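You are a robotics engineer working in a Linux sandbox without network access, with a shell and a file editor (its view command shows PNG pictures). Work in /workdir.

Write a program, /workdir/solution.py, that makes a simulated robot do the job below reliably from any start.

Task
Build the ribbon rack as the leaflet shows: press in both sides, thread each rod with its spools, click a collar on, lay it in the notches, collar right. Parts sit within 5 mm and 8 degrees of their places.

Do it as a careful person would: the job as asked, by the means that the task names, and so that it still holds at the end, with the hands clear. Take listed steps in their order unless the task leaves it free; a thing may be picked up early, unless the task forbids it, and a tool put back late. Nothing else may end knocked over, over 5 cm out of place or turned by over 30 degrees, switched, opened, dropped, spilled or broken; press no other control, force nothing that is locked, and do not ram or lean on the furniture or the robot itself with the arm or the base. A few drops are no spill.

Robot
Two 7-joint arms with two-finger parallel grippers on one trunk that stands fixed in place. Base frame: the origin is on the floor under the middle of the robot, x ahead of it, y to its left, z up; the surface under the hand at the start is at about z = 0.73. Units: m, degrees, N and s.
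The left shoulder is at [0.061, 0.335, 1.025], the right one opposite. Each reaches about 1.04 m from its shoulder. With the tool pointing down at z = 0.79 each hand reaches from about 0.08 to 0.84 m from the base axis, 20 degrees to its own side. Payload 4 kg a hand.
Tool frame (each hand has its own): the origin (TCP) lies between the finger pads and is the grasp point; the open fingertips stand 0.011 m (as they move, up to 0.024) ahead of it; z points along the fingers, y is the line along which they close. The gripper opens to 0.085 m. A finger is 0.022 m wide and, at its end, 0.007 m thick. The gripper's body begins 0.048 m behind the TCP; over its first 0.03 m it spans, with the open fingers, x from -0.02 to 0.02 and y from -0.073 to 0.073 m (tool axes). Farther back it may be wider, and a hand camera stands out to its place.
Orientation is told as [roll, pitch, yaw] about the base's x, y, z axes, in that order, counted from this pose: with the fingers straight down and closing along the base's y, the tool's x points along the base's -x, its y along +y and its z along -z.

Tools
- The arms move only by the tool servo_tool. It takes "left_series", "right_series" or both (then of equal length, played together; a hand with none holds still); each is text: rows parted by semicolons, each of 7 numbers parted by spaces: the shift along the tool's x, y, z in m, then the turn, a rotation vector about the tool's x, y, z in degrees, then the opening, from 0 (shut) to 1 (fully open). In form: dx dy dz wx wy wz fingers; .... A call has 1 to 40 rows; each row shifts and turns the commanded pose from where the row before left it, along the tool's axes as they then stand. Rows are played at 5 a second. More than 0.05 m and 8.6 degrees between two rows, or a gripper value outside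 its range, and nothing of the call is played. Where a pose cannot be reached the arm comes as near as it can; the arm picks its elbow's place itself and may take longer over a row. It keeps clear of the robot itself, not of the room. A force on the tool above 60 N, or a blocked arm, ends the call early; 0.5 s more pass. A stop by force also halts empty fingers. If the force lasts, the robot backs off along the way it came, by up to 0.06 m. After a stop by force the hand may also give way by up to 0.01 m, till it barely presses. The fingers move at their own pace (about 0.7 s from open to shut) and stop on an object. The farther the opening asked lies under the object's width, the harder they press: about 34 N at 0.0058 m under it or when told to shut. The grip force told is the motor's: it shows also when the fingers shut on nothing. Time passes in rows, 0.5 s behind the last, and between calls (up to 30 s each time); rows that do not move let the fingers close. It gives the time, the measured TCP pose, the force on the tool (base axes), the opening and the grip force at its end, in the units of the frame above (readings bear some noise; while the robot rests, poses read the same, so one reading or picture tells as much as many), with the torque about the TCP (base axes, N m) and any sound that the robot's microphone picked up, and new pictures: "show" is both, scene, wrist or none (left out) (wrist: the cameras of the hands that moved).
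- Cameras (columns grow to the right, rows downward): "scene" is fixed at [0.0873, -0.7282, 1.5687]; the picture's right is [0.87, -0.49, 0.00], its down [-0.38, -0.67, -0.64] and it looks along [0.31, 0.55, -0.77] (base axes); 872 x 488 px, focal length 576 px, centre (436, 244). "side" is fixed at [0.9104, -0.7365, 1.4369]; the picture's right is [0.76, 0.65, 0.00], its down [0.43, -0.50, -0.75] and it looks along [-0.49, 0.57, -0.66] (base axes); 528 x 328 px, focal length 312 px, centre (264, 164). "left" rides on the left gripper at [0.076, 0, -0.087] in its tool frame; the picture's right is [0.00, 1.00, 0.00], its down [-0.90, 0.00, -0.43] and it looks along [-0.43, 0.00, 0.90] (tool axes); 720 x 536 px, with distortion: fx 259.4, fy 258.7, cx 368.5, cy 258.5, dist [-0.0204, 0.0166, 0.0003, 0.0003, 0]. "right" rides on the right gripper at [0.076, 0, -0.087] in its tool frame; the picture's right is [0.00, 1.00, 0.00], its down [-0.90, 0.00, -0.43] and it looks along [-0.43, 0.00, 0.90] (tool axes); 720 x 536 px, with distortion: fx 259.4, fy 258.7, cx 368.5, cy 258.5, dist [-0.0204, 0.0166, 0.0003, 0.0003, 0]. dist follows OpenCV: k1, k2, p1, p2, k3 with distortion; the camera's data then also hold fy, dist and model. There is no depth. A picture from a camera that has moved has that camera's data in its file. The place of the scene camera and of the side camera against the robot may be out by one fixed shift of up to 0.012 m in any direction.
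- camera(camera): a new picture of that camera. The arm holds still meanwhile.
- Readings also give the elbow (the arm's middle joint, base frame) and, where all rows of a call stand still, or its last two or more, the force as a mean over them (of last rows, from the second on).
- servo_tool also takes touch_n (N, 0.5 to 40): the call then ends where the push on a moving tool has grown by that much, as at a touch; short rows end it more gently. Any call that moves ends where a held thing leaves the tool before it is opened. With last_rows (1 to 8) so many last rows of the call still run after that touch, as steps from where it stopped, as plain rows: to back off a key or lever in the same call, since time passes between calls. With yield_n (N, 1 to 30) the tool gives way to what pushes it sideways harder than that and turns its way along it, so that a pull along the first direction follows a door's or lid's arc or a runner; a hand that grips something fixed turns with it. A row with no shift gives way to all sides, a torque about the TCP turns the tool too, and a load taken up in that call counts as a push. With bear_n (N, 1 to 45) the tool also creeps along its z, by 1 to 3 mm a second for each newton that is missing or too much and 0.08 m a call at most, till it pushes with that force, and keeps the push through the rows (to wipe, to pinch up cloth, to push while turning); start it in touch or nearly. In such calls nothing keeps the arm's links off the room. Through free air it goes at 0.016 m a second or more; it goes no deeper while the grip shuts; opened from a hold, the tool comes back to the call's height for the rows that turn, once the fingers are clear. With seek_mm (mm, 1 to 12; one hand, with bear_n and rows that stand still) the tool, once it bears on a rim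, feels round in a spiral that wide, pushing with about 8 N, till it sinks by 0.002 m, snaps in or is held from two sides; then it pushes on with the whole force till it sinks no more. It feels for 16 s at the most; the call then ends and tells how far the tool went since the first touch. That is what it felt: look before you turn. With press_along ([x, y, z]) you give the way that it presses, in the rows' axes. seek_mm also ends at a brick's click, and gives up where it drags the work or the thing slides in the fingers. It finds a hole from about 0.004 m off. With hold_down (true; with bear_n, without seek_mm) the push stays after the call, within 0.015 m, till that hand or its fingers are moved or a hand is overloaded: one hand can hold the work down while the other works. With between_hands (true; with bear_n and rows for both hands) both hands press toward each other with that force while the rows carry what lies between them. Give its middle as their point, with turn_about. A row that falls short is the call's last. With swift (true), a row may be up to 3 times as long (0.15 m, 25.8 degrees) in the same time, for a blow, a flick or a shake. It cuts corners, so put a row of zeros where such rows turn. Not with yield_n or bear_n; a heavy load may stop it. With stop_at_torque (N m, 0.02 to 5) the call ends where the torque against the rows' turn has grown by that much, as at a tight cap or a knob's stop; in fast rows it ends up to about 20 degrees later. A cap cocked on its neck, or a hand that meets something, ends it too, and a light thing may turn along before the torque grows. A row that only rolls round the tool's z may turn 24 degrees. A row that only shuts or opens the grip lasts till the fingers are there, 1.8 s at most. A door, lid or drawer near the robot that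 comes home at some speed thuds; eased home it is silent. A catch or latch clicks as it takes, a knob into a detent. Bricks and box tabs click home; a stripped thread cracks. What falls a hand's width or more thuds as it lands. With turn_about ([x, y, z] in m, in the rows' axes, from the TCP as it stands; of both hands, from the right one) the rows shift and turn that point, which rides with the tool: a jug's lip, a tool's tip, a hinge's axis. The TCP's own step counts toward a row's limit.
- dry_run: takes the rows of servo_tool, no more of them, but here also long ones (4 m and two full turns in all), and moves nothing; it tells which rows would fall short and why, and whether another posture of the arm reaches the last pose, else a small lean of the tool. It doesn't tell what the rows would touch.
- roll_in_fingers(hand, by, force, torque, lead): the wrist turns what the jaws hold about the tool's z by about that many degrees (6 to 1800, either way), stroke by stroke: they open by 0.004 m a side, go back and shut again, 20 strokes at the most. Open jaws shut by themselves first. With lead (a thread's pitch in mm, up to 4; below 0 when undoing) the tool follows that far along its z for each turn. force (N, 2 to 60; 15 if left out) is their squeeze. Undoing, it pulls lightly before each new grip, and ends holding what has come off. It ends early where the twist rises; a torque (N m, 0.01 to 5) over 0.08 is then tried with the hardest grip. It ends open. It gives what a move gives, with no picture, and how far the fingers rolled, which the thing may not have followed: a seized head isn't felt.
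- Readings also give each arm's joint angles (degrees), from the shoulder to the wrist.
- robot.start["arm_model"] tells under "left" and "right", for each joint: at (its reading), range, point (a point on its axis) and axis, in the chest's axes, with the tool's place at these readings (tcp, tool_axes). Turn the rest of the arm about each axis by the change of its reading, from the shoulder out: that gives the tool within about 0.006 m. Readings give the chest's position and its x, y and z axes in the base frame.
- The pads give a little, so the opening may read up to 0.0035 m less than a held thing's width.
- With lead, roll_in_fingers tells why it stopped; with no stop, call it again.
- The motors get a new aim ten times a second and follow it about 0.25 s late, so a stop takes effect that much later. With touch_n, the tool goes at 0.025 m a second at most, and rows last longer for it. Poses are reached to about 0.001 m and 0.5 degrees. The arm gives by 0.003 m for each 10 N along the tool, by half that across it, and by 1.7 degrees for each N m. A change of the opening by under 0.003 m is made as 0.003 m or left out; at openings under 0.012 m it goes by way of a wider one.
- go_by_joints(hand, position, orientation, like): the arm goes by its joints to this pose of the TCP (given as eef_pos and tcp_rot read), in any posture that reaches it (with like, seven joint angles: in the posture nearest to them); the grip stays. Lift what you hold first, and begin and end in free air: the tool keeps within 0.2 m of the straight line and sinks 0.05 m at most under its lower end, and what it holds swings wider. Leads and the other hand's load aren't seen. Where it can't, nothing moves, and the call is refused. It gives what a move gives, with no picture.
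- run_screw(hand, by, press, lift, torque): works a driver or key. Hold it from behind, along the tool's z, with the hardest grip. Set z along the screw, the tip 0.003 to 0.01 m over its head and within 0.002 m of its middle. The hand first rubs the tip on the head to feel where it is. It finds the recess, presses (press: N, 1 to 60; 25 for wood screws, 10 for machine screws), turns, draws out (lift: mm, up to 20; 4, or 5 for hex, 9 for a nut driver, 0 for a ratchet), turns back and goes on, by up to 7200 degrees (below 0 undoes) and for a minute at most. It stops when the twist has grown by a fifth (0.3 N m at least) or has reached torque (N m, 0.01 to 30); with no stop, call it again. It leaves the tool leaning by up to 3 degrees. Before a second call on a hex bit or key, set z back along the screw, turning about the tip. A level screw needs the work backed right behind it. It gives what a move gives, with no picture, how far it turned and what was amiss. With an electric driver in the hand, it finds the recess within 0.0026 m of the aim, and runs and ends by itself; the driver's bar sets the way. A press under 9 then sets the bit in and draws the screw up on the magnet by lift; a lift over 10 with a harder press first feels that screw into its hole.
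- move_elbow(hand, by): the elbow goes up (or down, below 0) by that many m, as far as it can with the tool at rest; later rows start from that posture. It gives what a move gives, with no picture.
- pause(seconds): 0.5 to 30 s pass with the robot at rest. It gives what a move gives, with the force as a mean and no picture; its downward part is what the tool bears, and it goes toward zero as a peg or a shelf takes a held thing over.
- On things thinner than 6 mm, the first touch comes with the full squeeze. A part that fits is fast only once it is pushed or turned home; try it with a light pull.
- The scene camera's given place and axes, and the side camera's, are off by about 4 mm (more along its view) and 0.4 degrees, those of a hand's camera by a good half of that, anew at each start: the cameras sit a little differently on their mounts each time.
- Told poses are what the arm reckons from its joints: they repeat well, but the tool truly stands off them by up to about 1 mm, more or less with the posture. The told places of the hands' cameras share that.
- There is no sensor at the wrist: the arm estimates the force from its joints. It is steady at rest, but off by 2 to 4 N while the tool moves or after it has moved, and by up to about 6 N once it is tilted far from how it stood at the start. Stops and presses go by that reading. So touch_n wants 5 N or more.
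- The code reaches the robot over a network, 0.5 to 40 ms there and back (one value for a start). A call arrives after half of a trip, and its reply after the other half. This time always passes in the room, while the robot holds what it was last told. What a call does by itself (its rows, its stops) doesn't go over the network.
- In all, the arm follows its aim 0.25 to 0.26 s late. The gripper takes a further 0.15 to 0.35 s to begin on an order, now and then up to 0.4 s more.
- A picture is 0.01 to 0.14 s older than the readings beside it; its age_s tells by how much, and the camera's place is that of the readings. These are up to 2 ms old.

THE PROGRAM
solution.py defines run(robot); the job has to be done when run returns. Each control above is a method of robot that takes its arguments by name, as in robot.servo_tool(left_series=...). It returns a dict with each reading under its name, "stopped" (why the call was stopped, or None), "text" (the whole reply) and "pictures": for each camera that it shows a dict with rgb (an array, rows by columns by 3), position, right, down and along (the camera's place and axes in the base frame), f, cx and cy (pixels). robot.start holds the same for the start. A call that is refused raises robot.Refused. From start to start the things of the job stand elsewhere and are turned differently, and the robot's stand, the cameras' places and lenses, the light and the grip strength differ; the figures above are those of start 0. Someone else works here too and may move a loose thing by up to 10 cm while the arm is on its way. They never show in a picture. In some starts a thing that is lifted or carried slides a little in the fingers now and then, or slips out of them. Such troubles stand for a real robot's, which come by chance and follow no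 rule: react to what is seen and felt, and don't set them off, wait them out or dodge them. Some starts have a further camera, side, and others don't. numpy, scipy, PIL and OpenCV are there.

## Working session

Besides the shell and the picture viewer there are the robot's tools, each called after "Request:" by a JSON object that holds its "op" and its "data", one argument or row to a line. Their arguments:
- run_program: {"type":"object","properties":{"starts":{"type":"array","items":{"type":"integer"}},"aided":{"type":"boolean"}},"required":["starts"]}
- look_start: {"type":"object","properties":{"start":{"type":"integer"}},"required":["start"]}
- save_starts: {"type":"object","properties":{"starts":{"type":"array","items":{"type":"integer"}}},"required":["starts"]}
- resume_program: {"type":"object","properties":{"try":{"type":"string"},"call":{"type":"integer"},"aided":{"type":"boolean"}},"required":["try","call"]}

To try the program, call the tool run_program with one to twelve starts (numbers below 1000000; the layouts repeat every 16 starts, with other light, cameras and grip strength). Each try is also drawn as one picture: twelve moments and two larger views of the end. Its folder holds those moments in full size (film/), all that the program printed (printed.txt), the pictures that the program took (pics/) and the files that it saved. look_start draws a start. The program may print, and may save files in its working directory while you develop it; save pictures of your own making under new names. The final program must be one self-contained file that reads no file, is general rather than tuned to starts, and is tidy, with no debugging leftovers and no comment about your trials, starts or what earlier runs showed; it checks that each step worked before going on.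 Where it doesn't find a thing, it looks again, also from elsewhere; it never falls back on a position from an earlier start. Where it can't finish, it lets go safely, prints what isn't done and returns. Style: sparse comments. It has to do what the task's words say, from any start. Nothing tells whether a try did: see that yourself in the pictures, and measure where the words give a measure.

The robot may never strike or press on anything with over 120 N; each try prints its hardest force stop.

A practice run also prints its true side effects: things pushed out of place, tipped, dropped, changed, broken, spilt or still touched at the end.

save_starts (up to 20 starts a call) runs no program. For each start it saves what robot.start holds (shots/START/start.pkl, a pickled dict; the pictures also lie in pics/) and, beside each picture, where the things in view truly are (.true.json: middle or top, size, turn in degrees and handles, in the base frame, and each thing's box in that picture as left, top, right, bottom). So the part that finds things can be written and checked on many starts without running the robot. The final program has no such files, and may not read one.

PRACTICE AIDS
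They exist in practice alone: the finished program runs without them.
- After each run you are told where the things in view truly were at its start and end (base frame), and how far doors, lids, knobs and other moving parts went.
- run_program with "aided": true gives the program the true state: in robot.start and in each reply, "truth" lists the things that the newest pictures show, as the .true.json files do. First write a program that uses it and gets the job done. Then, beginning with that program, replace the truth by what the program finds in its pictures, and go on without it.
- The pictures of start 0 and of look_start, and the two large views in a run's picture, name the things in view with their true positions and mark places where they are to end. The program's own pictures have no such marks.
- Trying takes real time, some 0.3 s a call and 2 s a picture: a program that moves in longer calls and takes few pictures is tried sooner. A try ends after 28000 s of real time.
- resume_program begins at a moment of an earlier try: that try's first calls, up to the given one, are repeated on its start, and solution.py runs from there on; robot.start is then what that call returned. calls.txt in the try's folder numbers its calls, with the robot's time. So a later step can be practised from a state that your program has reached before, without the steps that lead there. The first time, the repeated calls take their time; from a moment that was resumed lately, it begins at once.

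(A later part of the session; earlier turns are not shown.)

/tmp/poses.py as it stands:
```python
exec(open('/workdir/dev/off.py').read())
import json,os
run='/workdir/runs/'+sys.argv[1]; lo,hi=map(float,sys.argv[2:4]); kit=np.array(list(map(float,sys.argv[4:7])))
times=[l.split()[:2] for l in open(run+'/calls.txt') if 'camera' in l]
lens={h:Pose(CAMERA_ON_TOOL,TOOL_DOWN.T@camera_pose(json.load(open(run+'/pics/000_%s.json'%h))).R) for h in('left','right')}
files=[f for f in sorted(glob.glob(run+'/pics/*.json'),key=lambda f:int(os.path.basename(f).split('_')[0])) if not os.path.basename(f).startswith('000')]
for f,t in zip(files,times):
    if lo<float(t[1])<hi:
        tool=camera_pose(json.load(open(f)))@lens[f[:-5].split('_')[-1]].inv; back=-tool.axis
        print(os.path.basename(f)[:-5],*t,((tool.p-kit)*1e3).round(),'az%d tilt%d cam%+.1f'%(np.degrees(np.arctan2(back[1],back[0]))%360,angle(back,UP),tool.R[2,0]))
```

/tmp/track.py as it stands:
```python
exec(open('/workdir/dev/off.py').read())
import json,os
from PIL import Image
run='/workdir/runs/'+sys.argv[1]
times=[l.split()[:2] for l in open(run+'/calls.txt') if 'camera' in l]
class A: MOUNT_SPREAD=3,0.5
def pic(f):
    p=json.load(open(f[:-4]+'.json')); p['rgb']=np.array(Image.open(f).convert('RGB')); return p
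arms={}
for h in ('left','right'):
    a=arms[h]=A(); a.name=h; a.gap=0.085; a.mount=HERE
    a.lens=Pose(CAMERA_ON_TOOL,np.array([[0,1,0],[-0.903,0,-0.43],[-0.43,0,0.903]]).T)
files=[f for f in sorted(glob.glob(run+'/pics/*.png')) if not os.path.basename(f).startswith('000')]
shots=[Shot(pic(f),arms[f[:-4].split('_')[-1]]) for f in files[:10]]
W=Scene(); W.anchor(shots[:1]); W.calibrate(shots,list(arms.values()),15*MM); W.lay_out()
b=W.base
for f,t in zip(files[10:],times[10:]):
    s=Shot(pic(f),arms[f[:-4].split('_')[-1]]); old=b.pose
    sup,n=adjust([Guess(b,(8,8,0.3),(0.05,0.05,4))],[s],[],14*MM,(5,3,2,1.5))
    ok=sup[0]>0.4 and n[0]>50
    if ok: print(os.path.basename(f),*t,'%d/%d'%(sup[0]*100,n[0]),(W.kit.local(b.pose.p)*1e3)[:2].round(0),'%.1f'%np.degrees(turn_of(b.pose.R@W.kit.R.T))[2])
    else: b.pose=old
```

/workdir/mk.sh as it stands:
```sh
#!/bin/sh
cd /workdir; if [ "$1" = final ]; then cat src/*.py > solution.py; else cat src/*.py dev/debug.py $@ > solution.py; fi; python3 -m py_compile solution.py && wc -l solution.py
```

View /workdir/v/a145.png

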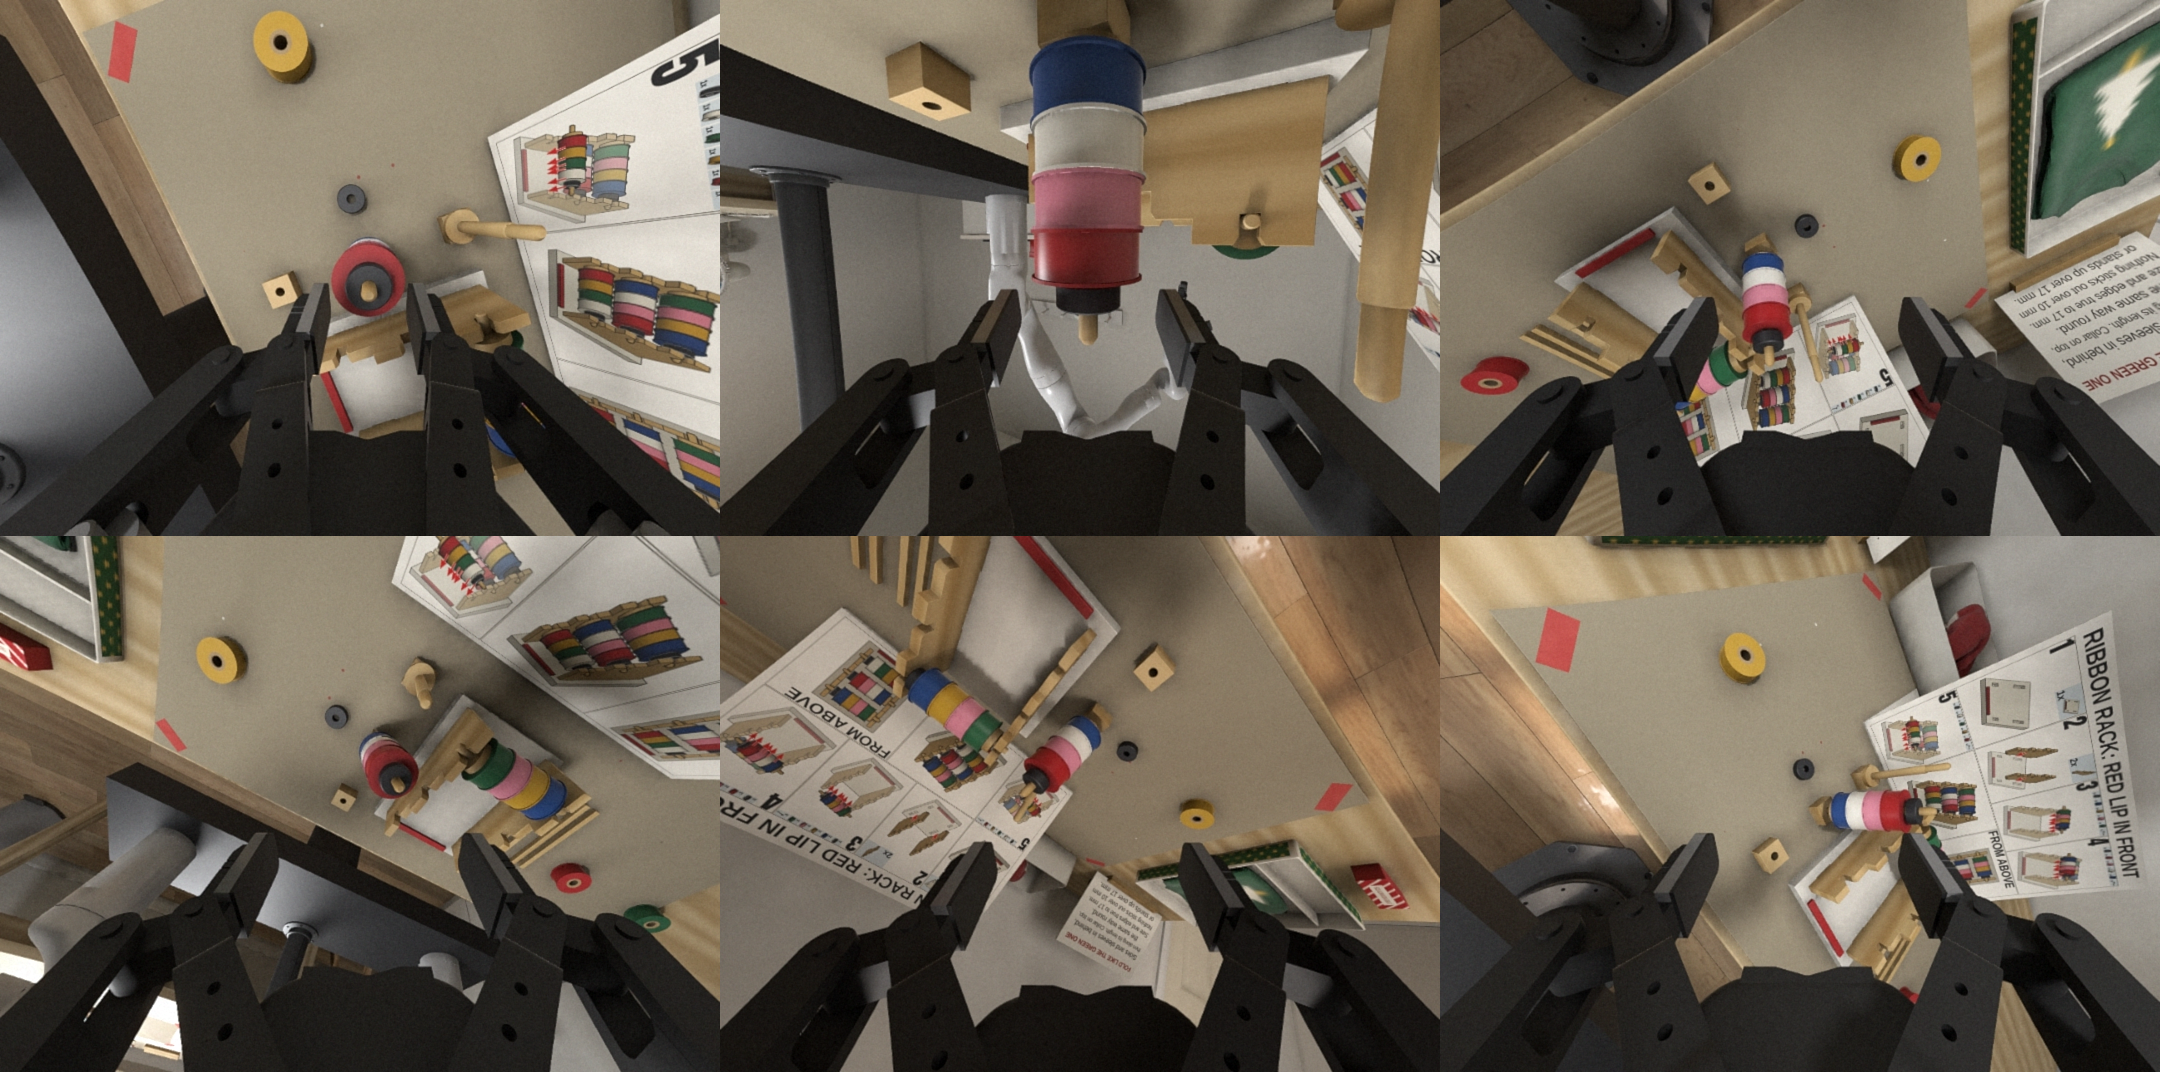

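```bash
cd /workdir; sed -n 1,171p src/20_parts.py; sed -n 204,320p src/20_parts.py
```

```text
# ---------------------------------------------------------------- the kit's parts

def joined(pieces):
    return tuple(np.vstack(column) for column in zip(*pieces))


def loop(corners, spacing):
    corners = mm(*corners)
    return [line(a, b, spacing * MM) for a, b in zip(corners, np.roll(corners, -1, axis=0))]


def rectangle(x, y, z, spacing):
    return loop([(x[0], y[0], z), (x[1], y[0], z), (x[1], y[1], z), (x[0], y[1], z)], spacing)


def prism(profile, half):
    """The edges of a board with this profile in x and z, without those it stands on."""
    faces = [edge for y in (-half, half) for edge in loop([(x, y, z) for x, z in profile], 7)[:-1]]
    return faces + [line(mm(x, -half, z), mm(x, half, z), 3.3 * MM) for x, z in profile[1:-1]]


def hoop(radius, height, density=1):
    return circle(radius * MM, height * MM, int(density * (10 + 1.2 * radius)))


def flanks(eye, radius, low, high):
    """The two lines that bound a cylinder round z as seen from the eye."""
    share = radius * MM / max(norm(eye[:2]), 1e-6)
    if share > 0.7:
        return []
    toward = unit(eye * [1, 1, 0])
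    feet = [radius * MM * (share * toward + side * np.sqrt(1 - share ** 2) * np.cross(UP, toward)) for side in (-1, 1)]
    return [line(foot + low * MM * UP, foot + high * MM * UP, 3.5 * MM) for foot in feet]


def end_arc(eye, radius, height, outward):
    """The half of a rounded end's rim that stands against the background."""
    points, tangents = hoop(radius, height)
    keep = points[:, :2] @ eye[:2] * outward * (eye[2] - height * MM) < 0
    return points[keep], tangents[keep]


class Part:
    """Its pose is None while its place is not known; `sure` is the share of its outline that a picture must show.
    Probes are (point in mm, colour, weight): that colour shows there or, with a weight below 0, does not."""
    CENTRE = mm(0, 0, 0)
    sure = 0.45
    shape = []
    marks = []
    last_seen = None

    def __init__(self, pose=None):
        self.pose = pose

    def __str__(self):
        return type(self).__name__.lower()

    def lose(self):
        self.last_seen, self.pose = self.centre, None

    @property
    def solids(self):
        return [solid.at(self.pose) for solid in self.shape] if self.pose else []

    @property
    def beads(self):
        """Balls that fill it, in its own frame."""
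        beads = np.vstack([solid.beads() for solid in self.shape])
        return beads[beads[:, 3] > 0]

    @property
    def centre(self):
        return self.pose @ self.CENTRE

    def edges(self, eye):
        return self.marks

    def own_outline(self, eye):
        points, tangents = joined(self.edges(eye))
        seen = np.ones(len(points), bool)
        for solid in self.shape:
            seen &= ~solid.hides(eye, points, -0.25 * MM)
        return points[seen], tangents[seen]

    def outline(self, eye):
        """Points on the edges that the eye sees of this part, and the edges' directions."""
        points, tangents = self.own_outline(self.pose.local(eye))
        return self.pose @ points, tangents @ self.pose.R.T


class Side(Part):
    """Origin under its middle, level with the ends of the tabs; the high end is toward +x."""
    HIGH_STEP = 61.5
    STEPS = [(-62, -92, -31, 65), (0, -31, 31, 81), (62, 31, 92, 97)]
    shape = [box((-92, 92), (-5, 5), (10, 47))] + [box(x, (-5, 5), (0, 10)) for x in ((-75, -47), (25, 74.5))] + [
        box(x, (-5, 5), (46, z)) for notch, start, end, top in STEPS
        for x, z in (((start, notch - 6), top), ((notch + 6, end), top), ((start, end), top - 18))]
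    profile = [(-92, 10)] + [corner for notch, start, end, top in STEPS for corner in (
        (start, top), (notch - 8.4, top), (notch - 5.4, top - 5), (notch - 5.4, top - 18), (notch + 5.4, top - 18),
        (notch + 5.4, top - 5), (notch + 8.4, top), (end, top))] + [(92, 10)]
    marks = prism(profile, 5)
    CENTRE = mm(0, 0, 48.5)
    probes = [((notch + x, 0, z), "wood", weight) for notch, _, _, top in STEPS for x in (-23, 0, 23)
              for z, weight in ((16, 1), (38, 1), (top - 6 - 18 * (x == 0), 1), (top + 10, -1), (-10, -1))]
    probes += [((x, 0, z), "wood", -1) for x, z in ((-102, 20), (-102, 55), (102, 20), (102, 55), (102, 90))]

    @property
    def upright(self):
        return angle(self.pose.axis, UP) < 15

    @property
    def rests(self):
        """On its tabs or, if it has fallen over, on the face that is down."""
        if not self.pose or self.upright:
            return [(HERE, range(-21, 22, 3))]
        face = np.sign(self.pose.R[2, 1])
        return [(Pose(mm(0, 48.5 * face, 5), about(AHEAD, 90 * face)), range(0, 360, 30))]


class Base(Part):
    """Origin in the middle of its top; the red lip is toward -x. Sides pressed into it count as part of it."""
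    HEIGHT = 18
    SEATS = {"left": Pose(mm(3.75, 61.5, -10)), "right": Pose(mm(3.75, -61.5, -10))}
    BOARD = [box((-104, 104), (-80, 80), (-HEIGHT, 0)), box((-102, -92), (-50, 50), (0, 5))]
    marks = rectangle((-104, 104), (-80, 80), 0, 9)
    marks += [edge for x in ((-71.5, -43), (28.5, 79)) for y in (-61.5, 61.5)
              for edge in rectangle(x, (y - 5.45, y + 5.45), 0, 4)]
    rests = [(Pose(mm(0, 0, HEIGHT)), range(-24, 25, 3))]

    def __init__(self, pose=None):
        super().__init__(pose)
        self.filled = []

    @property
    def shape(self):
        return self.BOARD + [solid.at(self.SEATS[place]) for place in self.filled for solid in Side.shape]

    def edges(self, eye):
        return self.marks + [(self.SEATS[place] @ points, tangents)
                             for place in self.filled for points, tangents in Side.marks]

    def seat(self, place):
        return self.pose @ self.SEATS[place]

    def notches(self, row):
        """Where a rod lies, collar to the right; row 0 is at the back."""
        x, _, _, top = Side.STEPS[2 - row]
        stub = self.SEATS["left"].p * [1, 0, 1] + mm(x, Rod.LENGTH / 2 - 0.5, top - 13.5)
        return self.pose @ Pose(stub, about(AHEAD, 90))


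class Block(Part):
    """Holds a rod upright. Origin in the middle of its top."""
    HEIGHT, DEPTH = 22, 18
    shape = [box((-14, 14), (-14, 14), (-HEIGHT, 0))]
    marks = rectangle((-14, 14), (-14, 14), 0, 4) + [hoop(5, 0)]

    @property
    def seat(self):
        return self.pose @ Pose(mm(0, 0, -self.DEPTH))


class Rails(Block):
    """Two strips that hold a side upright."""
    HEIGHT = DEPTH = 9
    shape = [box((-69, 69), (-13, 13), (-HEIGHT, 0))]
    marks = [edge for y in (-9.4, 9.4) for edge in rectangle((-69, 69), (y - 3.7, y + 3.7), 0, 6)]


        return spokes * self.RADIUS * MM, spokes

    def skin(self):
        """Points where its colour shows, and the normals there."""
        points = circle((self.RADIUS + self.HUB) / 2 * MM, 0, 16)[0]
        faces = [(points + self.HEIGHT / 2 * MM * face, np.tile(face, (16, 1))) for face in (UP, -UP)]
        return joined(faces + [self.girth()])

    def bore_rim(self, eye, height):
        """The stretch of the bore's rim at one end that the eye sees against the opening at the other."""
        points, tangents = hoop(self.BORE, height, 1.5)
        beyond = points - (eye - points) * 2 * height * MM / (eye[2] - height * MM + 1e-9)
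        keep = norm(beyond[:, :2]) < (self.BORE + 0.05) * MM
        return points[keep], tangents[keep]


class Spool(Ring):
    RADIUS, HUB, BORE, HEIGHT = 25, 10.5, 6.15, 22
    shape = [drum(RADIUS, -11, 11)]

    def __init__(self, colour):
        super().__init__()
        self.colour = colour

    def __str__(self):
        return f"{self.colour} spool"

    def edges(self, eye):
        near = np.copysign(self.HEIGHT / 2, eye[2])
        return [hoop(radius, near) for radius in (self.RADIUS, self.HUB, self.BORE)] + [hoop(self.RADIUS, -near)]

    def own_outline(self, eye):
        return joined([super().own_outline(eye), self.bore_rim(eye, -np.copysign(self.HEIGHT / 2, eye[2]))])


class Collar(Ring):
    RADIUS, HUB, BORE, HEIGHT = 15, 4.6, 4.6, 12
    shape = [drum(RADIUS, -6, 6)]
    colour = "black"

    def own_outline(self, eye):
        """Black on black does not show: only its silhouette, and the bore where the eye sees through it."""
        near, pieces = np.copysign(self.HEIGHT / 2, eye[2]), flanks(eye, self.RADIUS, -6, 6)
        for height in (near, -near):
            points, tangents = hoop(self.RADIUS, height, 2)
            keep = (np.sum(unit(eye - points) * unit(points * [1, 1, 0]), 1) > 0) == (height != near)
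            pieces += [(points[keep], tangents[keep]), self.bore_rim(eye, height)]
        return joined(pieces)


class Rod(Part):
    """Origin at the end of the stub, z toward the tip."""
    LENGTH, FLANGE = 145, 26
    CENTRE = mm(0, 0, LENGTH / 2)
    SECTIONS = [(4.5, 0, 18), (17, 18, FLANGE), (5.5, FLANGE, 115), (4.5, 115, 141), (2.5, 141, LENGTH)]

    def __init__(self, pose=None):
        super().__init__(pose)
        self.row, self.rings, self.fastened = None, [], False

    @property
    def sure(self):
        return 0.42 if self.rings else 0.52

    @classmethod
    def radius_at(cls, height):
        return next(radius for radius, _, high in cls.SECTIONS if height < high + 2)

    def level(self, index):
        """Where along the rod the ring with this index begins."""
        return self.FLANGE + sum(ring.HEIGHT for ring in self.rings[:index])

    def ring_pose(self, index, ring):
        return self.pose @ Pose(mm(0, 0, self.level(index) + ring.HEIGHT / 2))

    @property
    def rests(self):
        if self.fastened:
            return [(Pose(mm(-self.LENGTH / 2, 0, Spool.RADIUS), about(LEFT, 90)), range(0, 360, 6))]
        return [(Pose(mm(-self.LENGTH / 2, 0, 19), about(LEFT, 95.8)), range(0, 360, 30))]

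    @property
    def sections(self):
        return self.SECTIONS + [(ring.RADIUS, self.level(i), self.level(i + 1)) for i, ring in enumerate(self.rings)]

    @property
    def shape(self):
        return [drum(*section) for section in self.sections]

    @property
    def probes(self):
        """With x toward the eye: the spools' colours, or wood with none beside it."""
        if self.rings:
            return [(about(UP, around) @ vec(ring.RADIUS, 0, self.level(i) + along), ring.colour, 1)
                    for i, ring in enumerate(self.rings[:4]) for around in (-42, 0, 42) for along in (5, 17)]
        marks = [(0, z, 1) for z in range(3, 145, 10)] + [(-13, 22, 1.5), (13, 22, 1.5), (0, 152, -2), (0, -7, -0.5)]
        marks += [(y, z, -0.8) for z in range(50, 145, 22) for y in (-9, 9)]
        return [((0, y, z), "wood", weight) for y, z, weight in marks]

    @property
    def tip(self):
        return self.pose @ mm(0, 0, self.LENGTH)

    def edges(self, eye):
        rims = [hoop(radius, z) for radius, low, high in self.sections if radius > 6 for z in (low, high)]
        ends = [end_arc(eye, 3.9, 0, -1), end_arc(eye, 2.5, self.LENGTH, 1)]
        if angle(eye - mm(0, 0, self.LENGTH), UP) > 116:
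            ends.append(end_arc(eye, 4.5, 141, 1))
        return rims + ends + sum((flanks(eye, *section) for section in self.sections if section[0] > 3), [])


class Pads(Part):
    """The edges of the fully open finger pads, in the tool frame."""
    marks = [line(mm(*a) * [1, side, 1], mm(*b) * [1, side, 1], 1.5 * MM) for side in (-1, 1) for a, b in (
        ((-10.5, 42.6, -25), (-10.5, 42.6, 5)), ((-6, 42.6, 10.2), (7, 42.6, 10.2)),
        ((11.5, 43.7, -26), (11.5, 43.7, 4)), ((11.5, 49.3, -26), (11.5, 49.3, 5)),
        ((11.5, 44, -27.6), (11.5, 49, -27.6)), ((11.5, 42.5, 7.1), (11.5, 48, 7.1)))]
```

View /workdir/runs/048_start150/film.png

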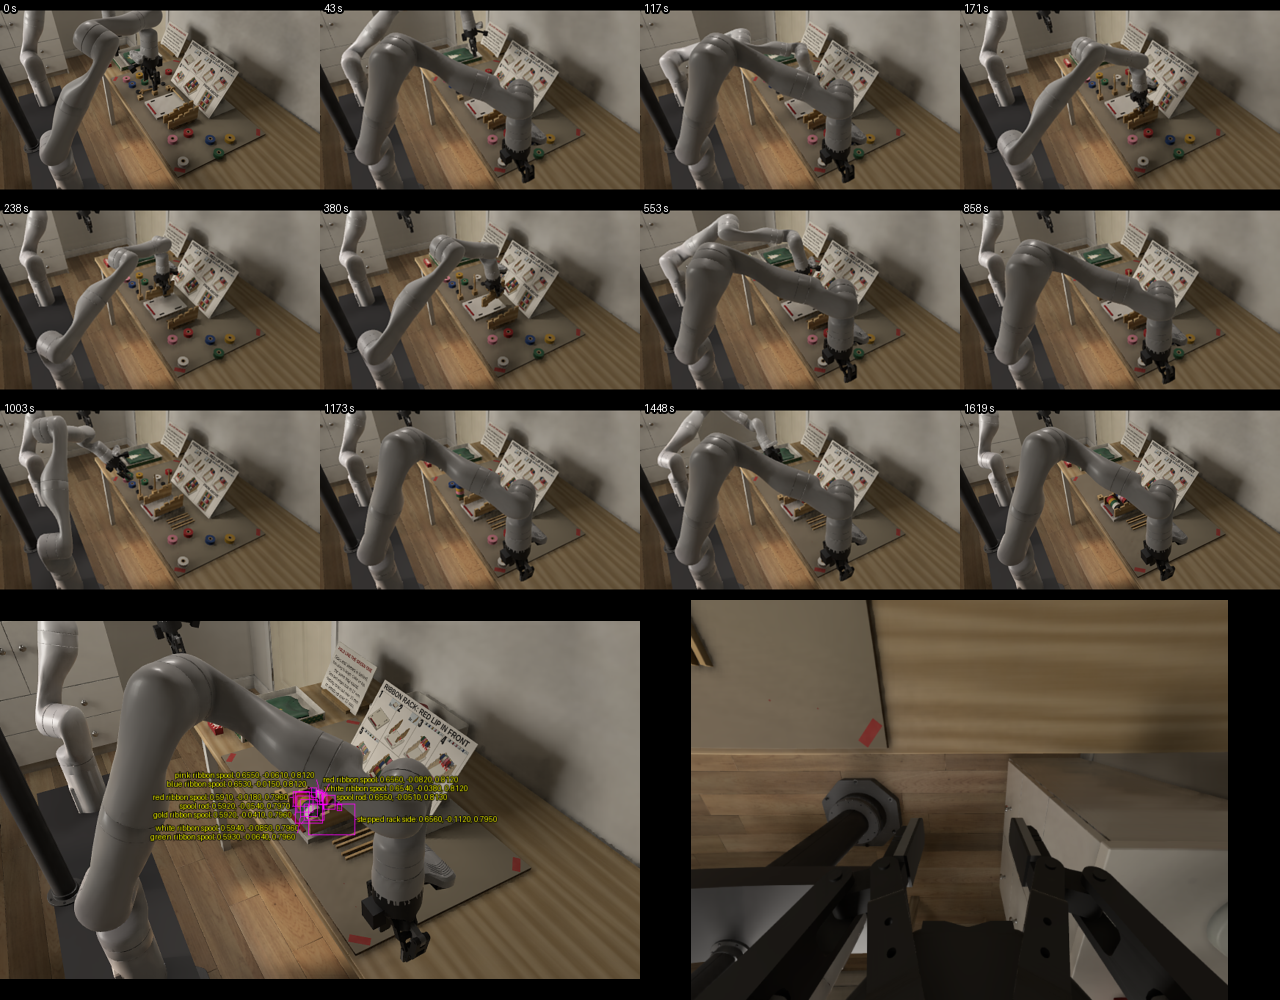

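```bash
cd /workdir; python3 /tmp/poses.py 048_start150 60 1000 0.675 -0.05 0.739 | awk '{printf "%s | ", $0} NR%2==0{print ""}'; cat /tmp/track2.py
```

```text
044_left 37 72.0 [-39. 211.  84.] az45 tilt35 cam-0.4 | 053_left 44 86.2 [ 92. 153.  98.] az98 tilt70 cam+0.9 | 
064_left 53 101.6 [ 91. 151. 113.] az98 tilt69 cam+0.9 | 070_left 57 110.7 [80. 97. 88.] az196 tilt18 cam+0.1 | 
080_left 65 130.0 [-114.  136.   63.] az178 tilt84 cam-1.0 | 098_left 80 154.2 [-115.  134.   77.] az178 tilt84 cam-1.0 | 
104_right 85 165.3 [  24. -123.  137.] az181 tilt7 cam+0.1 | 112_right 92 176.8 [ 25.  40. 106.] az179 tilt7 cam+0.1 | 
151_right 127 217.3 [ 23.  42. 104.] az181 tilt7 cam+0.1 | 153_right 129 219.5 [ 22.  41. 124.] az178 tilt5 cam+0.1 | 
155_right 131 221.4 [ 20.  41. 121.] az184 tilt4 cam+0.1 | 177_right 151 246.7 [  23. -123.  113.] az181 tilt2 cam+0.1 | 
179_right 153 248.8 [  30. -124.  124.] az179 tilt7 cam+0.1 | 186_right 159 257.7 [  30. -123.  146.] az180 tilt7 cam+0.1 | 
189_right 162 259.9 [  18. -290.  226.] az193 tilt1 cam+0.0 | 192_right 165 264.0 [ -67. -278.  236.] az217 tilt16 cam+0.0 | 
196_right 168 267.0 [-94.  76. 257.] az203 tilt25 cam-0.3 | 199_right 171 270.3 [ 25. -12. 198.] az278 tilt40 cam+0.6 | 
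204_left 176 279.7 [-69. 232. 243.] az164 tilt21 cam-0.3 | 208_left 179 282.3 [ 14. 410. 219.] az80 tilt15 cam+0.3 | 
211_left 182 284.5 [-23. 355. 209.] az95 tilt50 cam+0.8 | 214_left 185 287.8 [ 39. 213. 237.] az99 tilt18 cam+0.2 | 
220_right 190 299.6 [  21. -123.  137.] az180 tilt15 cam+0.3 | 227_right 197 310.9 [ 16.  40. 106.] az180 tilt16 cam+0.3 | 
264_right 231 352.0 [  22. -124.   99.] az180 tilt15 cam+0.3 | 267_right 234 367.2 [ 42. -38. 112.] az199 tilt15 cam+0.3 | 
277_right 243 397.4 [ -13. -352.  235.] az284 tilt9 cam+0.1 | 280_right 246 400.1 [ -78. -313.  199.] az232 tilt24 cam+0.3 | 
284_right 249 404.3 [-96.  54. 262.] az209 tilt42 cam-0.7 | 287_right 252 411.9 [-11.  38. 278.] az268 tilt26 cam-0.3 | 
292_left 257 424.5 [-181.  310.  214.] az135 tilt53 cam+0.5 | 297_left 261 435.1 [-71. 446. 241.] az123 tilt27 cam+0.4 | 
300_left 264 437.5 [-16. 380. 198.] az93 tilt54 cam+0.8 | 303_left 267 440.1 [ 32. 217. 277.] az103 tilt20 cam+0.3 | 
307_left 270 469.3 [ 32.  48. 154.] az198 tilt15 cam+0.3 | 314_left 277 479.1 [ 13.  40. 109.] az181 tilt15 cam+0.3 | 
357_left 318 540.8 [ 34.  38. 110.] az160 tilt14 cam+0.3 | 367_left 327 570.2 [-43. 260. 239.] az139 tilt17 cam+0.0 | 
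370_left 330 572.4 [-14. 433. 231.] az100 tilt21 cam+0.3 | 373_left 333 574.7 [ -2. 357. 208.] az90 tilt50 cam+0.8 | 
376_left 336 577.9 [ -3. 188. 273.] az114 tilt5 cam+0.1 | 382_right 341 585.3 [  23. -237.  220.] az93 tilt12 cam-0.1 | 
385_right 344 589.2 [ -46. -225.  277.] az170 tilt6 cam-0.1 | 388_right 347 592.2 [-136.  115.  280.] az184 tilt28 cam-0.5 | 
391_right 350 597.0 [ 12.  -9. 210.] az278 tilt39 cam+0.4 | 397_left 355 635.5 [ 11.  91. 105.] az272 tilt7 cam-0.0 | 
404_left 362 650.4 [-27. -20.  53.] az358 tilt0 cam+0.0 | 410_left 368 659.0 [-28. -19.  82.] az264 tilt0 cam+0.0 | 
416_right 373 670.7 [-87.  57.  96.] az181 tilt45 cam-0.7 | 423_right 380 685.7 [  66. -140.  132.] az270 tilt45 cam+0.7 | 
430_right 386 694.5 [  66. -140.  156.] az270 tilt44 cam+0.7 | 433_right 389 698.8 [  25. -124.  135.] az179 tilt23 cam-0.4 | 
440_right 396 710.0 [  4.  40. 107.] az181 tilt24 cam-0.4 | 516_right 469 820.2 [  25. -123.  103.] az179 tilt24 cam-0.4 | 
522_right 475 829.2 [  25. -123.  127.] az179 tilt25 cam-0.4 | 526_right 479 836.0 [  -4. -242.  243.] az71 tilt14 cam-0.1 | 
529_right 482 840.1 [ -83. -287.  270.] az220 tilt17 cam+0.0 | 532_right 485 843.5 [-151.  117.  275.] az185 tilt32 cam-0.5 | 
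536_right 489 852.8 [-14. 111. 233.] az255 tilt19 cam-0.3 | 542_left 494 862.6 [-54. 258. 258.] az143 tilt18 cam-0.1 | 
545_left 497 870.7 [-38. 371. 234.] az133 tilt16 cam-0.3 | 548_left 500 872.9 [  3. 227. 288.] az89 tilt23 cam-0.4 | 
551_left 503 877.3 [ -8. 175. 244.] az126 tilt3 cam+0.0 | 556_right 508 888.9 [  22. -173.  136.] az181 tilt23 cam+0.4 | 
563_right 515 901.7 [ -1.  40. 107.] az182 tilt23 cam+0.4 | 586_right 537 928.7 [ -0.  62. 122.] az181 tilt23 cam+0.4 | 
590_right 541 932.5 [  27. -124.  135.] az311 tilt0 cam-0.0 | 597_right 548 943.1 [  5. -38. 107.] az203 tilt0 cam+0.0 | 
630_right 580 981.6 [  6. -59. 101.] az241 tilt0 cam+0.0 | 634_right 584 986.8 [  44. -426.   83.] az110 tilt38 cam+0.6 | 
exec(open('/tmp/track.py').read().split("b=W.base")[0])
b=W.base; b.filled=['left','right']; lo,hi=map(float,sys.argv[2:4])
from lib0 import load
for h,a in arms.items():
    a.lens=Pose(CAMERA_ON_TOOL,TOOL_DOWN.T@camera_pose(json.load(open(run+'/pics/000_%s.json'%h))).R)
start=b.pose
for f,t in zip(files[10:],times[10:]):
    if not lo<float(t[1])<hi: continue
    a=arms[f[:-4].split('_')[-1]]; a.gap=0.055
    s=Shot(pic(f),a); best=[]
    for dx,dy,yaw in itertools.product((-6,0,6,12),(0,),(0,-1.5,-3)):
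        b.pose=start@Pose(mm(dx,dy+2,0),about(UP,yaw))
        sup,n=adjust([Guess(b,(4,4,1),(0.05,0.05,2))],[s],[],0,(5,3,2,1.5)); best.append((sup[0],n[0],b.pose))
    sup,n,b.pose=max(best,key=lambda x:x[0])
    room=[(min(q.distance(s.tool@so.beads()[:,:3]).__sub__(so.beads()[:,3]).min() for q in b.solids)*1e3,i) for i,so in enumerate(hand_solids(55))]
    back=-s.tool.axis
    print(os.path.basename(f),*t,'%d/%d'%(sup*100,n),(W.kit.local(b.pose.p)*1e3)[:2].round(0),'%.1f'%np.degrees(turn_of(b.pose.R@W.kit.R.T))[2],'tcp',(W.kit.local(s.tool.p)*1e3).round(),'az%d tilt%d cam%+.1f'%(np.degrees(np.arctan2(back[1],back[0]))%360,angle(back,UP),s.tool.R[2,0]),'room %.0f solid %d'%min(room))
```

```bash
cd /workdir; cat dev/stop_sides.py; awk '$1>150 && $1<262' runs/045_start134/log.txt | cut -c1-200; ./mk.sh dev/stop_sides.py
```

```text
@_wrap(Builder, "thread")
def _(old, self, rod):
    self.checked = True
@_wrap(Hands, "choke_up")
def _(old, self, arm, by):
    LOG("CHOKE", by); _VERBOSE[0] = 1
    try: return old(self, arm, by)
    finally: _VERBOSE[0] = 0
 150.4      left [ 91.9 152.2  99.5] F [ 0.  -0.6  0.9] gap 11.2 
 152.4      left [ 91.5 152.3  93.4] F [-0.2 -0.5  1.1] gap 11.2 stopped in row 7 (left hand): the force on the tool changed by as much as was asked; the commanded pose now lies on the row's line, as 
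 154.0      left [ 91.1 152.2 114.3] F [-0.1  0.2 -1.3] gap 11.2 
 155.5      left [ 91.4 154.2  99. ] F [0.  0.2 0.3] gap 11.2 
 157.5      left [ 90.9 153.4  93.4] F [-0.3  0.1  0.8] gap 11.2 stopped in row 7 (left hand): the force on the tool changed by as much as was asked; the commanded pose now lies on the row's line, as 
 159.0      left [ 90.4 153.4 113.7] F [-0.7 -0.4 -1.1] gap 11.2 
 160.6      left [ 92.1 150.9 100.6] F [-0.4 -1.2  0.1] gap 11.2 
 162.9      left [ 90.8 150.9  87.7] F [-0.8 -1.9  0. ] gap 11.2 
 164.6      left [ 90.9 150.7  76.4] F [-1.4 -1.1  0.3] gap 11.2 
 164.6   lower None
 167.9   shot 18 left bias [ 1.  -0.7  0.1] j [ 14.  69. -31.  56. -33.  53. -80.]
 167.9   fit rod 83/113 moved [-0.1  0.  -1.4] tilt 0.0
 167.9 PRESS_SIDE left
 167.9   TAKE side [   4.  -124.4   47.4] 1.87 right az179 tilt7 cam+0.1 in part [21.2  0.  75.9] open 18
 176.9   shot 19 right bias [-0.9  0.8 -0.1] j [ 10.  51. -11.  60. -13.  62.  22.]
 176.9   fit side 83/104 moved [-0.4  1.3 -0.3] tilt 0.0
 188.3   shot 20 right bias [-0.6  0.6 -0.3] j [ 26.  62.  -8.  40. -12.  71.  32.]
 188.3   fit base 98/104 moved [-0.6  1.2 -0.6] tilt 0.1
 188.3   measure az178 tilt7 cam+0.1 hold [-0.4  0.   0.4] [-0.  -0.4  0.1] gap 10.0 supports 17/63 24/61 25/46 30/55 25/57 22/53 98/104
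 190.9      right [25.2 63.6 97.8] F [ 0.1  0.3 -2.6] gap 10.0 
 193.1      right [25.2 63.5 86.1] F [-0.1  1.8 -2.5] gap 10.0 
 194.4      right [25.  63.6 83.5] F [-0.6  1.  -2.6] gap 10.0 
 194.4   lower None
 195.5      right [25.3 63.7 82.7] F [0.2 1.2 0.8] gap 10.0 
 196.7      right [25.5 63.7 82.6] F [-0.4  1.   4. ] gap 10.0 
 197.8      right [25.7 63.5 82.3] F [-0.4  1.1  6.7] gap 10.0 
 198.9      right [26.1 63.7 82.1] F [-0.4  0.4  8.9] gap 10.0 
 200.1      right [26.1 63.8 82.1] F [-2.2 -0.3 11.7] gap 10.0 
 201.2      right [26.  63.9 82. ] F [-3.8 -1.2 15.1] gap 10.0 
 202.3      right [26. 64. 82.] F [-4.9 -1.8 17.7] gap 10.0 
 203.4      right [26. 64. 82.] F [-6.4 -2.6 21.2] gap 10.0 
 204.6      right [26.  64.1 81.9] F [-7.7 -3.2 23.6] gap 10.0 
 205.7      right [25.9 64.4 81.3] F [-9.1 -4.3 26.5] gap 10.0 
 206.8      right [26.4 64.2 79.8] F [-8.2 -4.1 26.9] gap 10.0 
 208.0      right [27.  64.1 77.5] F [-6.7 -3.9 27.1] gap 10.0 
 209.1      right [27.7 64.2 76. ] F [-6.9 -3.9 27.7] gap 10.0 
 210.2      right [28.  64.  73.6] F [-5.3 -3.2 27.7] gap 10.0 
 211.4      right [28.6 63.9 71.9] F [-5.4 -3.  28.3] gap 10.0 
 212.5      right [29.  63.9 69.1] F [-5.  -3.3 27.7] gap 10.0 
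 213.6      right [29.7 63.8 66.4] F [-5.  -3.5 27.3] gap 10.0 
 214.8      right [30.1 63.6 64.8] F [-4.3 -4.1 28.3] gap 10.0 
 215.9      right [30.  63.7 63.2] F [-2.7 -3.5 29. ] gap 10.0 
 217.0      right [29.9 63.4 58.9] F [-2.6 -3.3 29.1] gap 10.0  heard: snap
 218.4      right [29.9 63.4 58.9] F [ 4.4  0.5 12.7] gap 10.0 
 219.5      right [27.8 63.5 59. ] F [3.7 1.4 5. ] gap 10.0 
 220.6      right [26.4 63.4 59.1] F [2.7 2.1 2. ] gap 10.0 
 221.8      right [25.8 63.1 59.1] F [ 1.7  1.9 -0.9] gap 10.0 
 221.8   press True
 225.0   shot 21 right bias [-0.7  0.8 -0. ] j [ 28.  64.  -7.  36. -12.  74.  34.]
 225.0   fit base 67/159 moved [-1.4  0.2 -0.1] tilt 0.0
 225.0 PRESS_SIDE right
 225.0   TAKE side [   4.  -174.4   47.4] 0.03 right az92 tilt0 cam+0.0 in part [22.  0. 76.] open 26
 229.3   shot 22 right bias [-0.9  0.2 -0.5] j [  5.  56. -12.  49. -10.  76.  14.]
 229.3   fit side 82/128 moved [-0.2  1.1 -0.4] tilt 0.0
 240.5   shot 23 right bias [-0.9  0.6 -0.1] j [ 18.  63. -10.  38.  -9.  79.  24.]
 240.5   fit base 84/167 moved [-2.5  0.  -0.4] tilt 0.0
 240.5   measure az167 tilt0 cam+0.0 hold [-0.4  0.   1. ] [-0.1 -0.   0.1] gap 10.0 supports 28/56 16/59 23/45 30/44 39/46 21/46 84/167
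 243.0      right [ 21.3 -60.1  98.8] F [ 1.5  2.1 -1.2] gap 10.0 
 245.2      right [ 21.2 -59.1  87.5] F [ 0.5  0.4 -1.4] gap 10.0 
 246.5      right [ 21.7 -59.   84.1] F [0.6 1.5 0. ] gap 10.0 
 246.5   lower None
 247.6      right [ 21.9 -59.   84. ] F [0.1 1.1 3. ] gap 10.0 
 248.8      right [ 22.2 -59.4  83.5] F [-0.3  0.1  6.7] gap 10.0 
 249.9      right [ 22.2 -59.3  83.4] F [-0.7 -0.4  9.3] gap 10.0 
 251.0      right [ 22.2 -59.3  83.4] F [-2.  -0.9 12.1] gap 10.0 
 252.2      right [ 22.1 -59.2  83.3] F [-3.9 -1.5 15.8] gap 10.0 
 253.3      right [ 22.1 -59.2  83.3] F [-5.1 -1.8 18.4] gap 10.0 
 254.4      right [ 22.1 -59.1  83.3] F [-7.1 -2.5 22.1] gap 10.0 
 255.6      right [ 22.1 -59.   83.2] F [-8.4 -2.8 24.6] gap 10.0 
 256.7      right [ 22.3 -59.2  82.6] F [-10.   -4.   26.7] gap 10.0 
 257.8      right [ 23.7 -58.5  78.5] F [-7.2 -3.5 24.7] gap 10.0 
 258.9      right [ 23.9 -58.5  78. ] F [-8.4 -3.9 27.8] gap 10.0 
 260.1      right [ 23.9 -59.2  75.4] F [-9.1 -3.9 28.5] gap 10.0  heard: snap
 261.4      right [ 23.9 -59.2  75.4] F [-2.2 -0.9 12.4] gap 10.0 
2349 solution.py
```

Request:
{"op": "run_program", "data": {
  "starts": [150,166,182,198]
}}

```text
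start 150: the program ran to its end; ended at 997 s after 565 calls; force stops 0; side effects: rr cheek0 on the floor; rr cheek0 is still touched; picture: runs/049_start150/film.png
truly, at the start (base frame, m): spool rod middle [0.652, 0.13, 0.751], turned -92.0 degrees; red ribbon spool middle [0.664, -0.3, 0.75], turned -90.0 degrees; gold ribbon spool middle [0.664, 0.305, 0.75], turned -90.0 degrees; green ribbon spool middle [0.718, -0.48, 0.75], turned -159.0 degrees; white ribbon spool middle [0.759, 0.22, 0.75], turned -90.0 degrees; spool rod middle [0.669, 0.085, 0.815], turned -90.0 degrees; blue ribbon spool middle [0.579, 0.231, 0.75], turned -66.0 degrees; white ribbon spool middle [0.542, -0.441, 0.75], turned -162.0 degrees; pink ribbon spool middle [0.569, 0.305, 0.75], turned -90.0 degrees; red ribbon spool middle [0.863, 0.249, 0.75], turned -106.0 degrees; spool rod middle [0.777, -0.003, 0.763], turned 0.0 degrees; green ribbon spool middle [0.664, 0.22, 0.75], turned -90.0 degrees; pink ribbon spool middle [0.569, -0.3, 0.75], turned -90.0 degrees; gold ribbon spool middle [0.826, -0.434, 0.75], turned -65.0 degrees; blue ribbon spool middle [0.735, -0.392, 0.75], turned -86.0 degrees; stepped rack side middle [0.679, -0.175, 0.787], turned -90.0 degrees
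truly, at the end (base frame, m): spool rod middle [0.569, 0.086, 0.815], turned -132.0 degrees; red ribbon spool middle [0.664, -0.3, 0.75], turned -90.0 degrees; gold ribbon spool middle [0.664, 0.305, 0.75], turned -90.0 degrees; green ribbon spool middle [0.718, -0.48, 0.75], turned -159.0 degrees; white ribbon spool middle [0.759, 0.22, 0.75], turned -90.0 degrees; spool rod middle [0.669, 0.085, 0.815], turned -90.0 degrees; blue ribbon spool middle [0.579, 0.231, 0.75], turned -66.0 degrees; white ribbon spool middle [0.542, -0.441, 0.75], turned -162.0 degrees; pink ribbon spool middle [0.569, 0.305, 0.75], turned -90.0 degrees; red ribbon spool middle [0.863, 0.249, 0.75], turned -106.0 degrees; spool rod middle [0.769, 0.086, 0.815], turned 17.0 degrees; green ribbon spool middle [0.664, 0.22, 0.75], turned -90.0 degrees; pink ribbon spool middle [0.569, -0.3, 0.75], turned -90.0 degrees; gold ribbon spool middle [0.826, -0.434, 0.75], turned -65.0 degrees; blue ribbon spool middle [0.735, -0.392, 0.75], turned -86.0 degrees; stepped rack side middle [-0.03, -0.166, 0.082], turned -91.0 degrees
Given up (not found: side). Still to do: press in the left side, press in the right side, thread the back rod, click its collar on, lay the back rod in its notches, thread the middle rod, click its collar on, lay the middle rod in its notches, thread the front rod, click its collar on, lay the front rod in its notches.
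FAIL ['126:there is no way to put the rod in its place', '283:the side does not snap in', '325:the side does not snap in', '442:not found: side', '520:not found: side', '605:not found: side', '681:not found: side', '759:not found: side', '834:not found: side', '906:not found: side', '981:not found: side']

start 166: the program ran to its end; ended at 266 s after 154 calls; force stops 0; side effects: none; picture: runs/049_start166/film.png
truly, at the start (base frame, m): spool rod middle [0.652, 0.13, 0.751], turned -92.0 degrees; red ribbon spool middle [0.664, -0.3, 0.75], turned -90.0 degrees; gold ribbon spool middle [0.664, 0.305, 0.75], turned -90.0 degrees; green ribbon spool middle [0.718, -0.48, 0.75], turned -159.0 degrees; white ribbon spool middle [0.759, 0.22, 0.75], turned -90.0 degrees; spool rod middle [0.669, 0.085, 0.815], turned -90.0 degrees; blue ribbon spool middle [0.579, 0.231, 0.75], turned -66.0 degrees; white ribbon spool middle [0.542, -0.441, 0.75], turned -162.0 degrees; pink ribbon spool middle [0.569, 0.305, 0.75], turned -90.0 degrees; red ribbon spool middle [0.863, 0.249, 0.75], turned -106.0 degrees; spool rod middle [0.777, -0.003, 0.763], turned 0.0 degrees; green ribbon spool middle [0.664, 0.22, 0.75], turned -90.0 degrees; pink ribbon spool middle [0.569, -0.3, 0.75], turned -90.0 degrees; gold ribbon spool middle [0.826, -0.434, 0.75], turned -65.0 degrees; blue ribbon spool middle [0.735, -0.392, 0.75], turned -86.0 degrees; stepped rack side middle [0.679, -0.175, 0.787], turned -90.0 degrees
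truly, at the end (base frame, m): spool rod middle [0.569, 0.086, 0.815], turned -135.0 degrees; red ribbon spool middle [0.664, -0.3, 0.75], turned -90.0 degrees; gold ribbon spool middle [0.664, 0.305, 0.75], turned -90.0 degrees; green ribbon spool middle [0.718, -0.48, 0.75], turned -159.0 degrees; white ribbon spool middle [0.759, 0.22, 0.75], turned -90.0 degrees; spool rod middle [0.669, 0.085, 0.815], turned -90.0 degrees; blue ribbon spool middle [0.579, 0.231, 0.75], turned -66.0 degrees; white ribbon spool middle [0.542, -0.441, 0.75], turned -162.0 degrees; pink ribbon spool middle [0.569, 0.305, 0.75], turned -90.0 degrees; red ribbon spool middle [0.863, 0.249, 0.75], turned -106.0 degrees; spool rod middle [0.769, 0.086, 0.815], turned 14.0 degrees; green ribbon spool middle [0.664, 0.22, 0.75], turned -90.0 degrees; pink ribbon spool middle [0.569, -0.3, 0.75], turned -90.0 degrees; gold ribbon spool middle [0.826, -0.434, 0.75], turned -65.0 degrees; blue ribbon spool middle [0.735, -0.392, 0.75], turned -86.0 degrees; stepped rack side middle [0.679, 0.012, 0.795], turned -90.0 degrees
OK []

start 182: the program ran to its end; ended at 323 s after 195 calls; force stops 0; side effects: none; picture: runs/049_start182/film.png
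truly, at the start (base frame, m): spool rod middle [0.652, 0.13, 0.751], turned -92.0 degrees; red ribbon spool middle [0.664, -0.3, 0.75], turned -90.0 degrees; gold ribbon spool middle [0.664, 0.305, 0.75], turned -90.0 degrees; green ribbon spool middle [0.718, -0.48, 0.75], turned -159.0 degrees; white ribbon spool middle [0.759, 0.22, 0.75], turned -90.0 degrees; spool rod middle [0.669, 0.085, 0.815], turned -90.0 degrees; blue ribbon spool middle [0.579, 0.231, 0.75], turned -66.0 degrees; white ribbon spool middle [0.542, -0.441, 0.75], turned -162.0 degrees; pink ribbon spool middle [0.569, 0.305, 0.75], turned -90.0 degrees; red ribbon spool middle [0.863, 0.249, 0.75], turned -106.0 degrees; spool rod middle [0.777, -0.003, 0.763], turned 0.0 degrees; green ribbon spool middle [0.664, 0.22, 0.75], turned -90.0 degrees; pink ribbon spool middle [0.569, -0.3, 0.75], turned -90.0 degrees; gold ribbon spool middle [0.826, -0.434, 0.75], turned -65.0 degrees; blue ribbon spool middle [0.735, -0.392, 0.75], turned -86.0 degrees; stepped rack side middle [0.679, -0.175, 0.787], turned -90.0 degrees
truly, at the end (base frame, m): spool rod middle [0.569, 0.085, 0.815], turned 38.0 degrees; red ribbon spool middle [0.664, -0.3, 0.75], turned -90.0 degrees; gold ribbon spool middle [0.664, 0.305, 0.75], turned -90.0 degrees; green ribbon spool middle [0.718, -0.48, 0.75], turned -159.0 degrees; white ribbon spool middle [0.759, 0.22, 0.75], turned -90.0 degrees; spool rod middle [0.669, 0.085, 0.815], turned -90.0 degrees; blue ribbon spool middle [0.579, 0.231, 0.75], turned -66.0 degrees; white ribbon spool middle [0.542, -0.441, 0.75], turned -162.0 degrees; pink ribbon spool middle [0.569, 0.305, 0.75], turned -90.0 degrees; red ribbon spool middle [0.863, 0.249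, 0.75], turned -106.0 degrees; spool rod middle [0.769, 0.085, 0.815], turned 164.0 degrees; green ribbon spool middle [0.664, 0.22, 0.75], turned -90.0 degrees; pink ribbon spool middle [0.569, -0.3, 0.75], turned -90.0 degrees; gold ribbon spool middle [0.826, -0.434, 0.75], turned -65.0 degrees; blue ribbon spool middle [0.735, -0.392, 0.75], turned -86.0 degrees; stepped rack side middle [0.682, 0.013, 0.795], turned -90.0 degrees
OK ['200:the right arm fell short']

start 198: the program ran to its end; ended at 279 s after 166 calls; force stops 0; side effects: none; picture: runs/049_start198/film.png
truly, at the start (base frame, m): spool rod middle [0.652, 0.13, 0.751], turned -92.0 degrees; red ribbon spool middle [0.664, -0.3, 0.75], turned -90.0 degrees; gold ribbon spool middle [0.664, 0.305, 0.75], turned -90.0 degrees; green ribbon spool middle [0.718, -0.48, 0.75], turned -159.0 degrees; white ribbon spool middle [0.759, 0.22, 0.75], turned -90.0 degrees; spool rod middle [0.669, 0.085, 0.815], turned -90.0 degrees; blue ribbon spool middle [0.579, 0.231, 0.75], turned -66.0 degrees; white ribbon spool middle [0.542, -0.441, 0.75], turned -162.0 degrees; pink ribbon spool middle [0.569, 0.305, 0.75], turned -90.0 degrees; red ribbon spool middle [0.863, 0.249, 0.75], turned -106.0 degrees; spool rod middle [0.777, -0.003, 0.763], turned 0.0 degrees; green ribbon spool middle [0.664, 0.22, 0.75], turned -90.0 degrees; pink ribbon spool middle [0.569, -0.3, 0.75], turned -90.0 degrees; gold ribbon spool middle [0.826, -0.434, 0.75], turned -65.0 degrees; blue ribbon spool middle [0.735, -0.392, 0.75], turned -86.0 degrees; stepped rack side middle [0.679, -0.175, 0.787], turned -90.0 degrees
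truly, at the end (base frame, m): spool rod middle [0.569, 0.086, 0.815], turned -133.0 degrees; red ribbon spool middle [0.664, -0.3, 0.75], turned -90.0 degrees; gold ribbon spool middle [0.664, 0.305, 0.75], turned -90.0 degrees; green ribbon spool middle [0.718, -0.48, 0.75], turned -159.0 degrees; white ribbon spool middle [0.759, 0.22, 0.75], turned -90.0 degrees; spool rod middle [0.669, 0.085, 0.815], turned -90.0 degrees; blue ribbon spool middle [0.579, 0.231, 0.75], turned -66.0 degrees; white ribbon spool middle [0.542, -0.441, 0.75], turned -162.0 degrees; pink ribbon spool middle [0.569, 0.305, 0.75], turned -90.0 degrees; red ribbon spool middle [0.863, 0.249, 0.75], turned -106.0 degrees; spool rod middle [0.769, 0.085, 0.815], turned -3.0 degrees; green ribbon spool middle [0.664, 0.22, 0.75], turned -90.0 degrees; pink ribbon spool middle [0.569, -0.3, 0.75], turned -90.0 degrees; gold ribbon spool middle [0.826, -0.434, 0.75], turned -65.0 degrees; blue ribbon spool middle [0.735, -0.392, 0.75], turned -86.0 degrees; stepped rack side middle [0.679, 0.012, 0.795], turned -91.0 degrees
OK []
```

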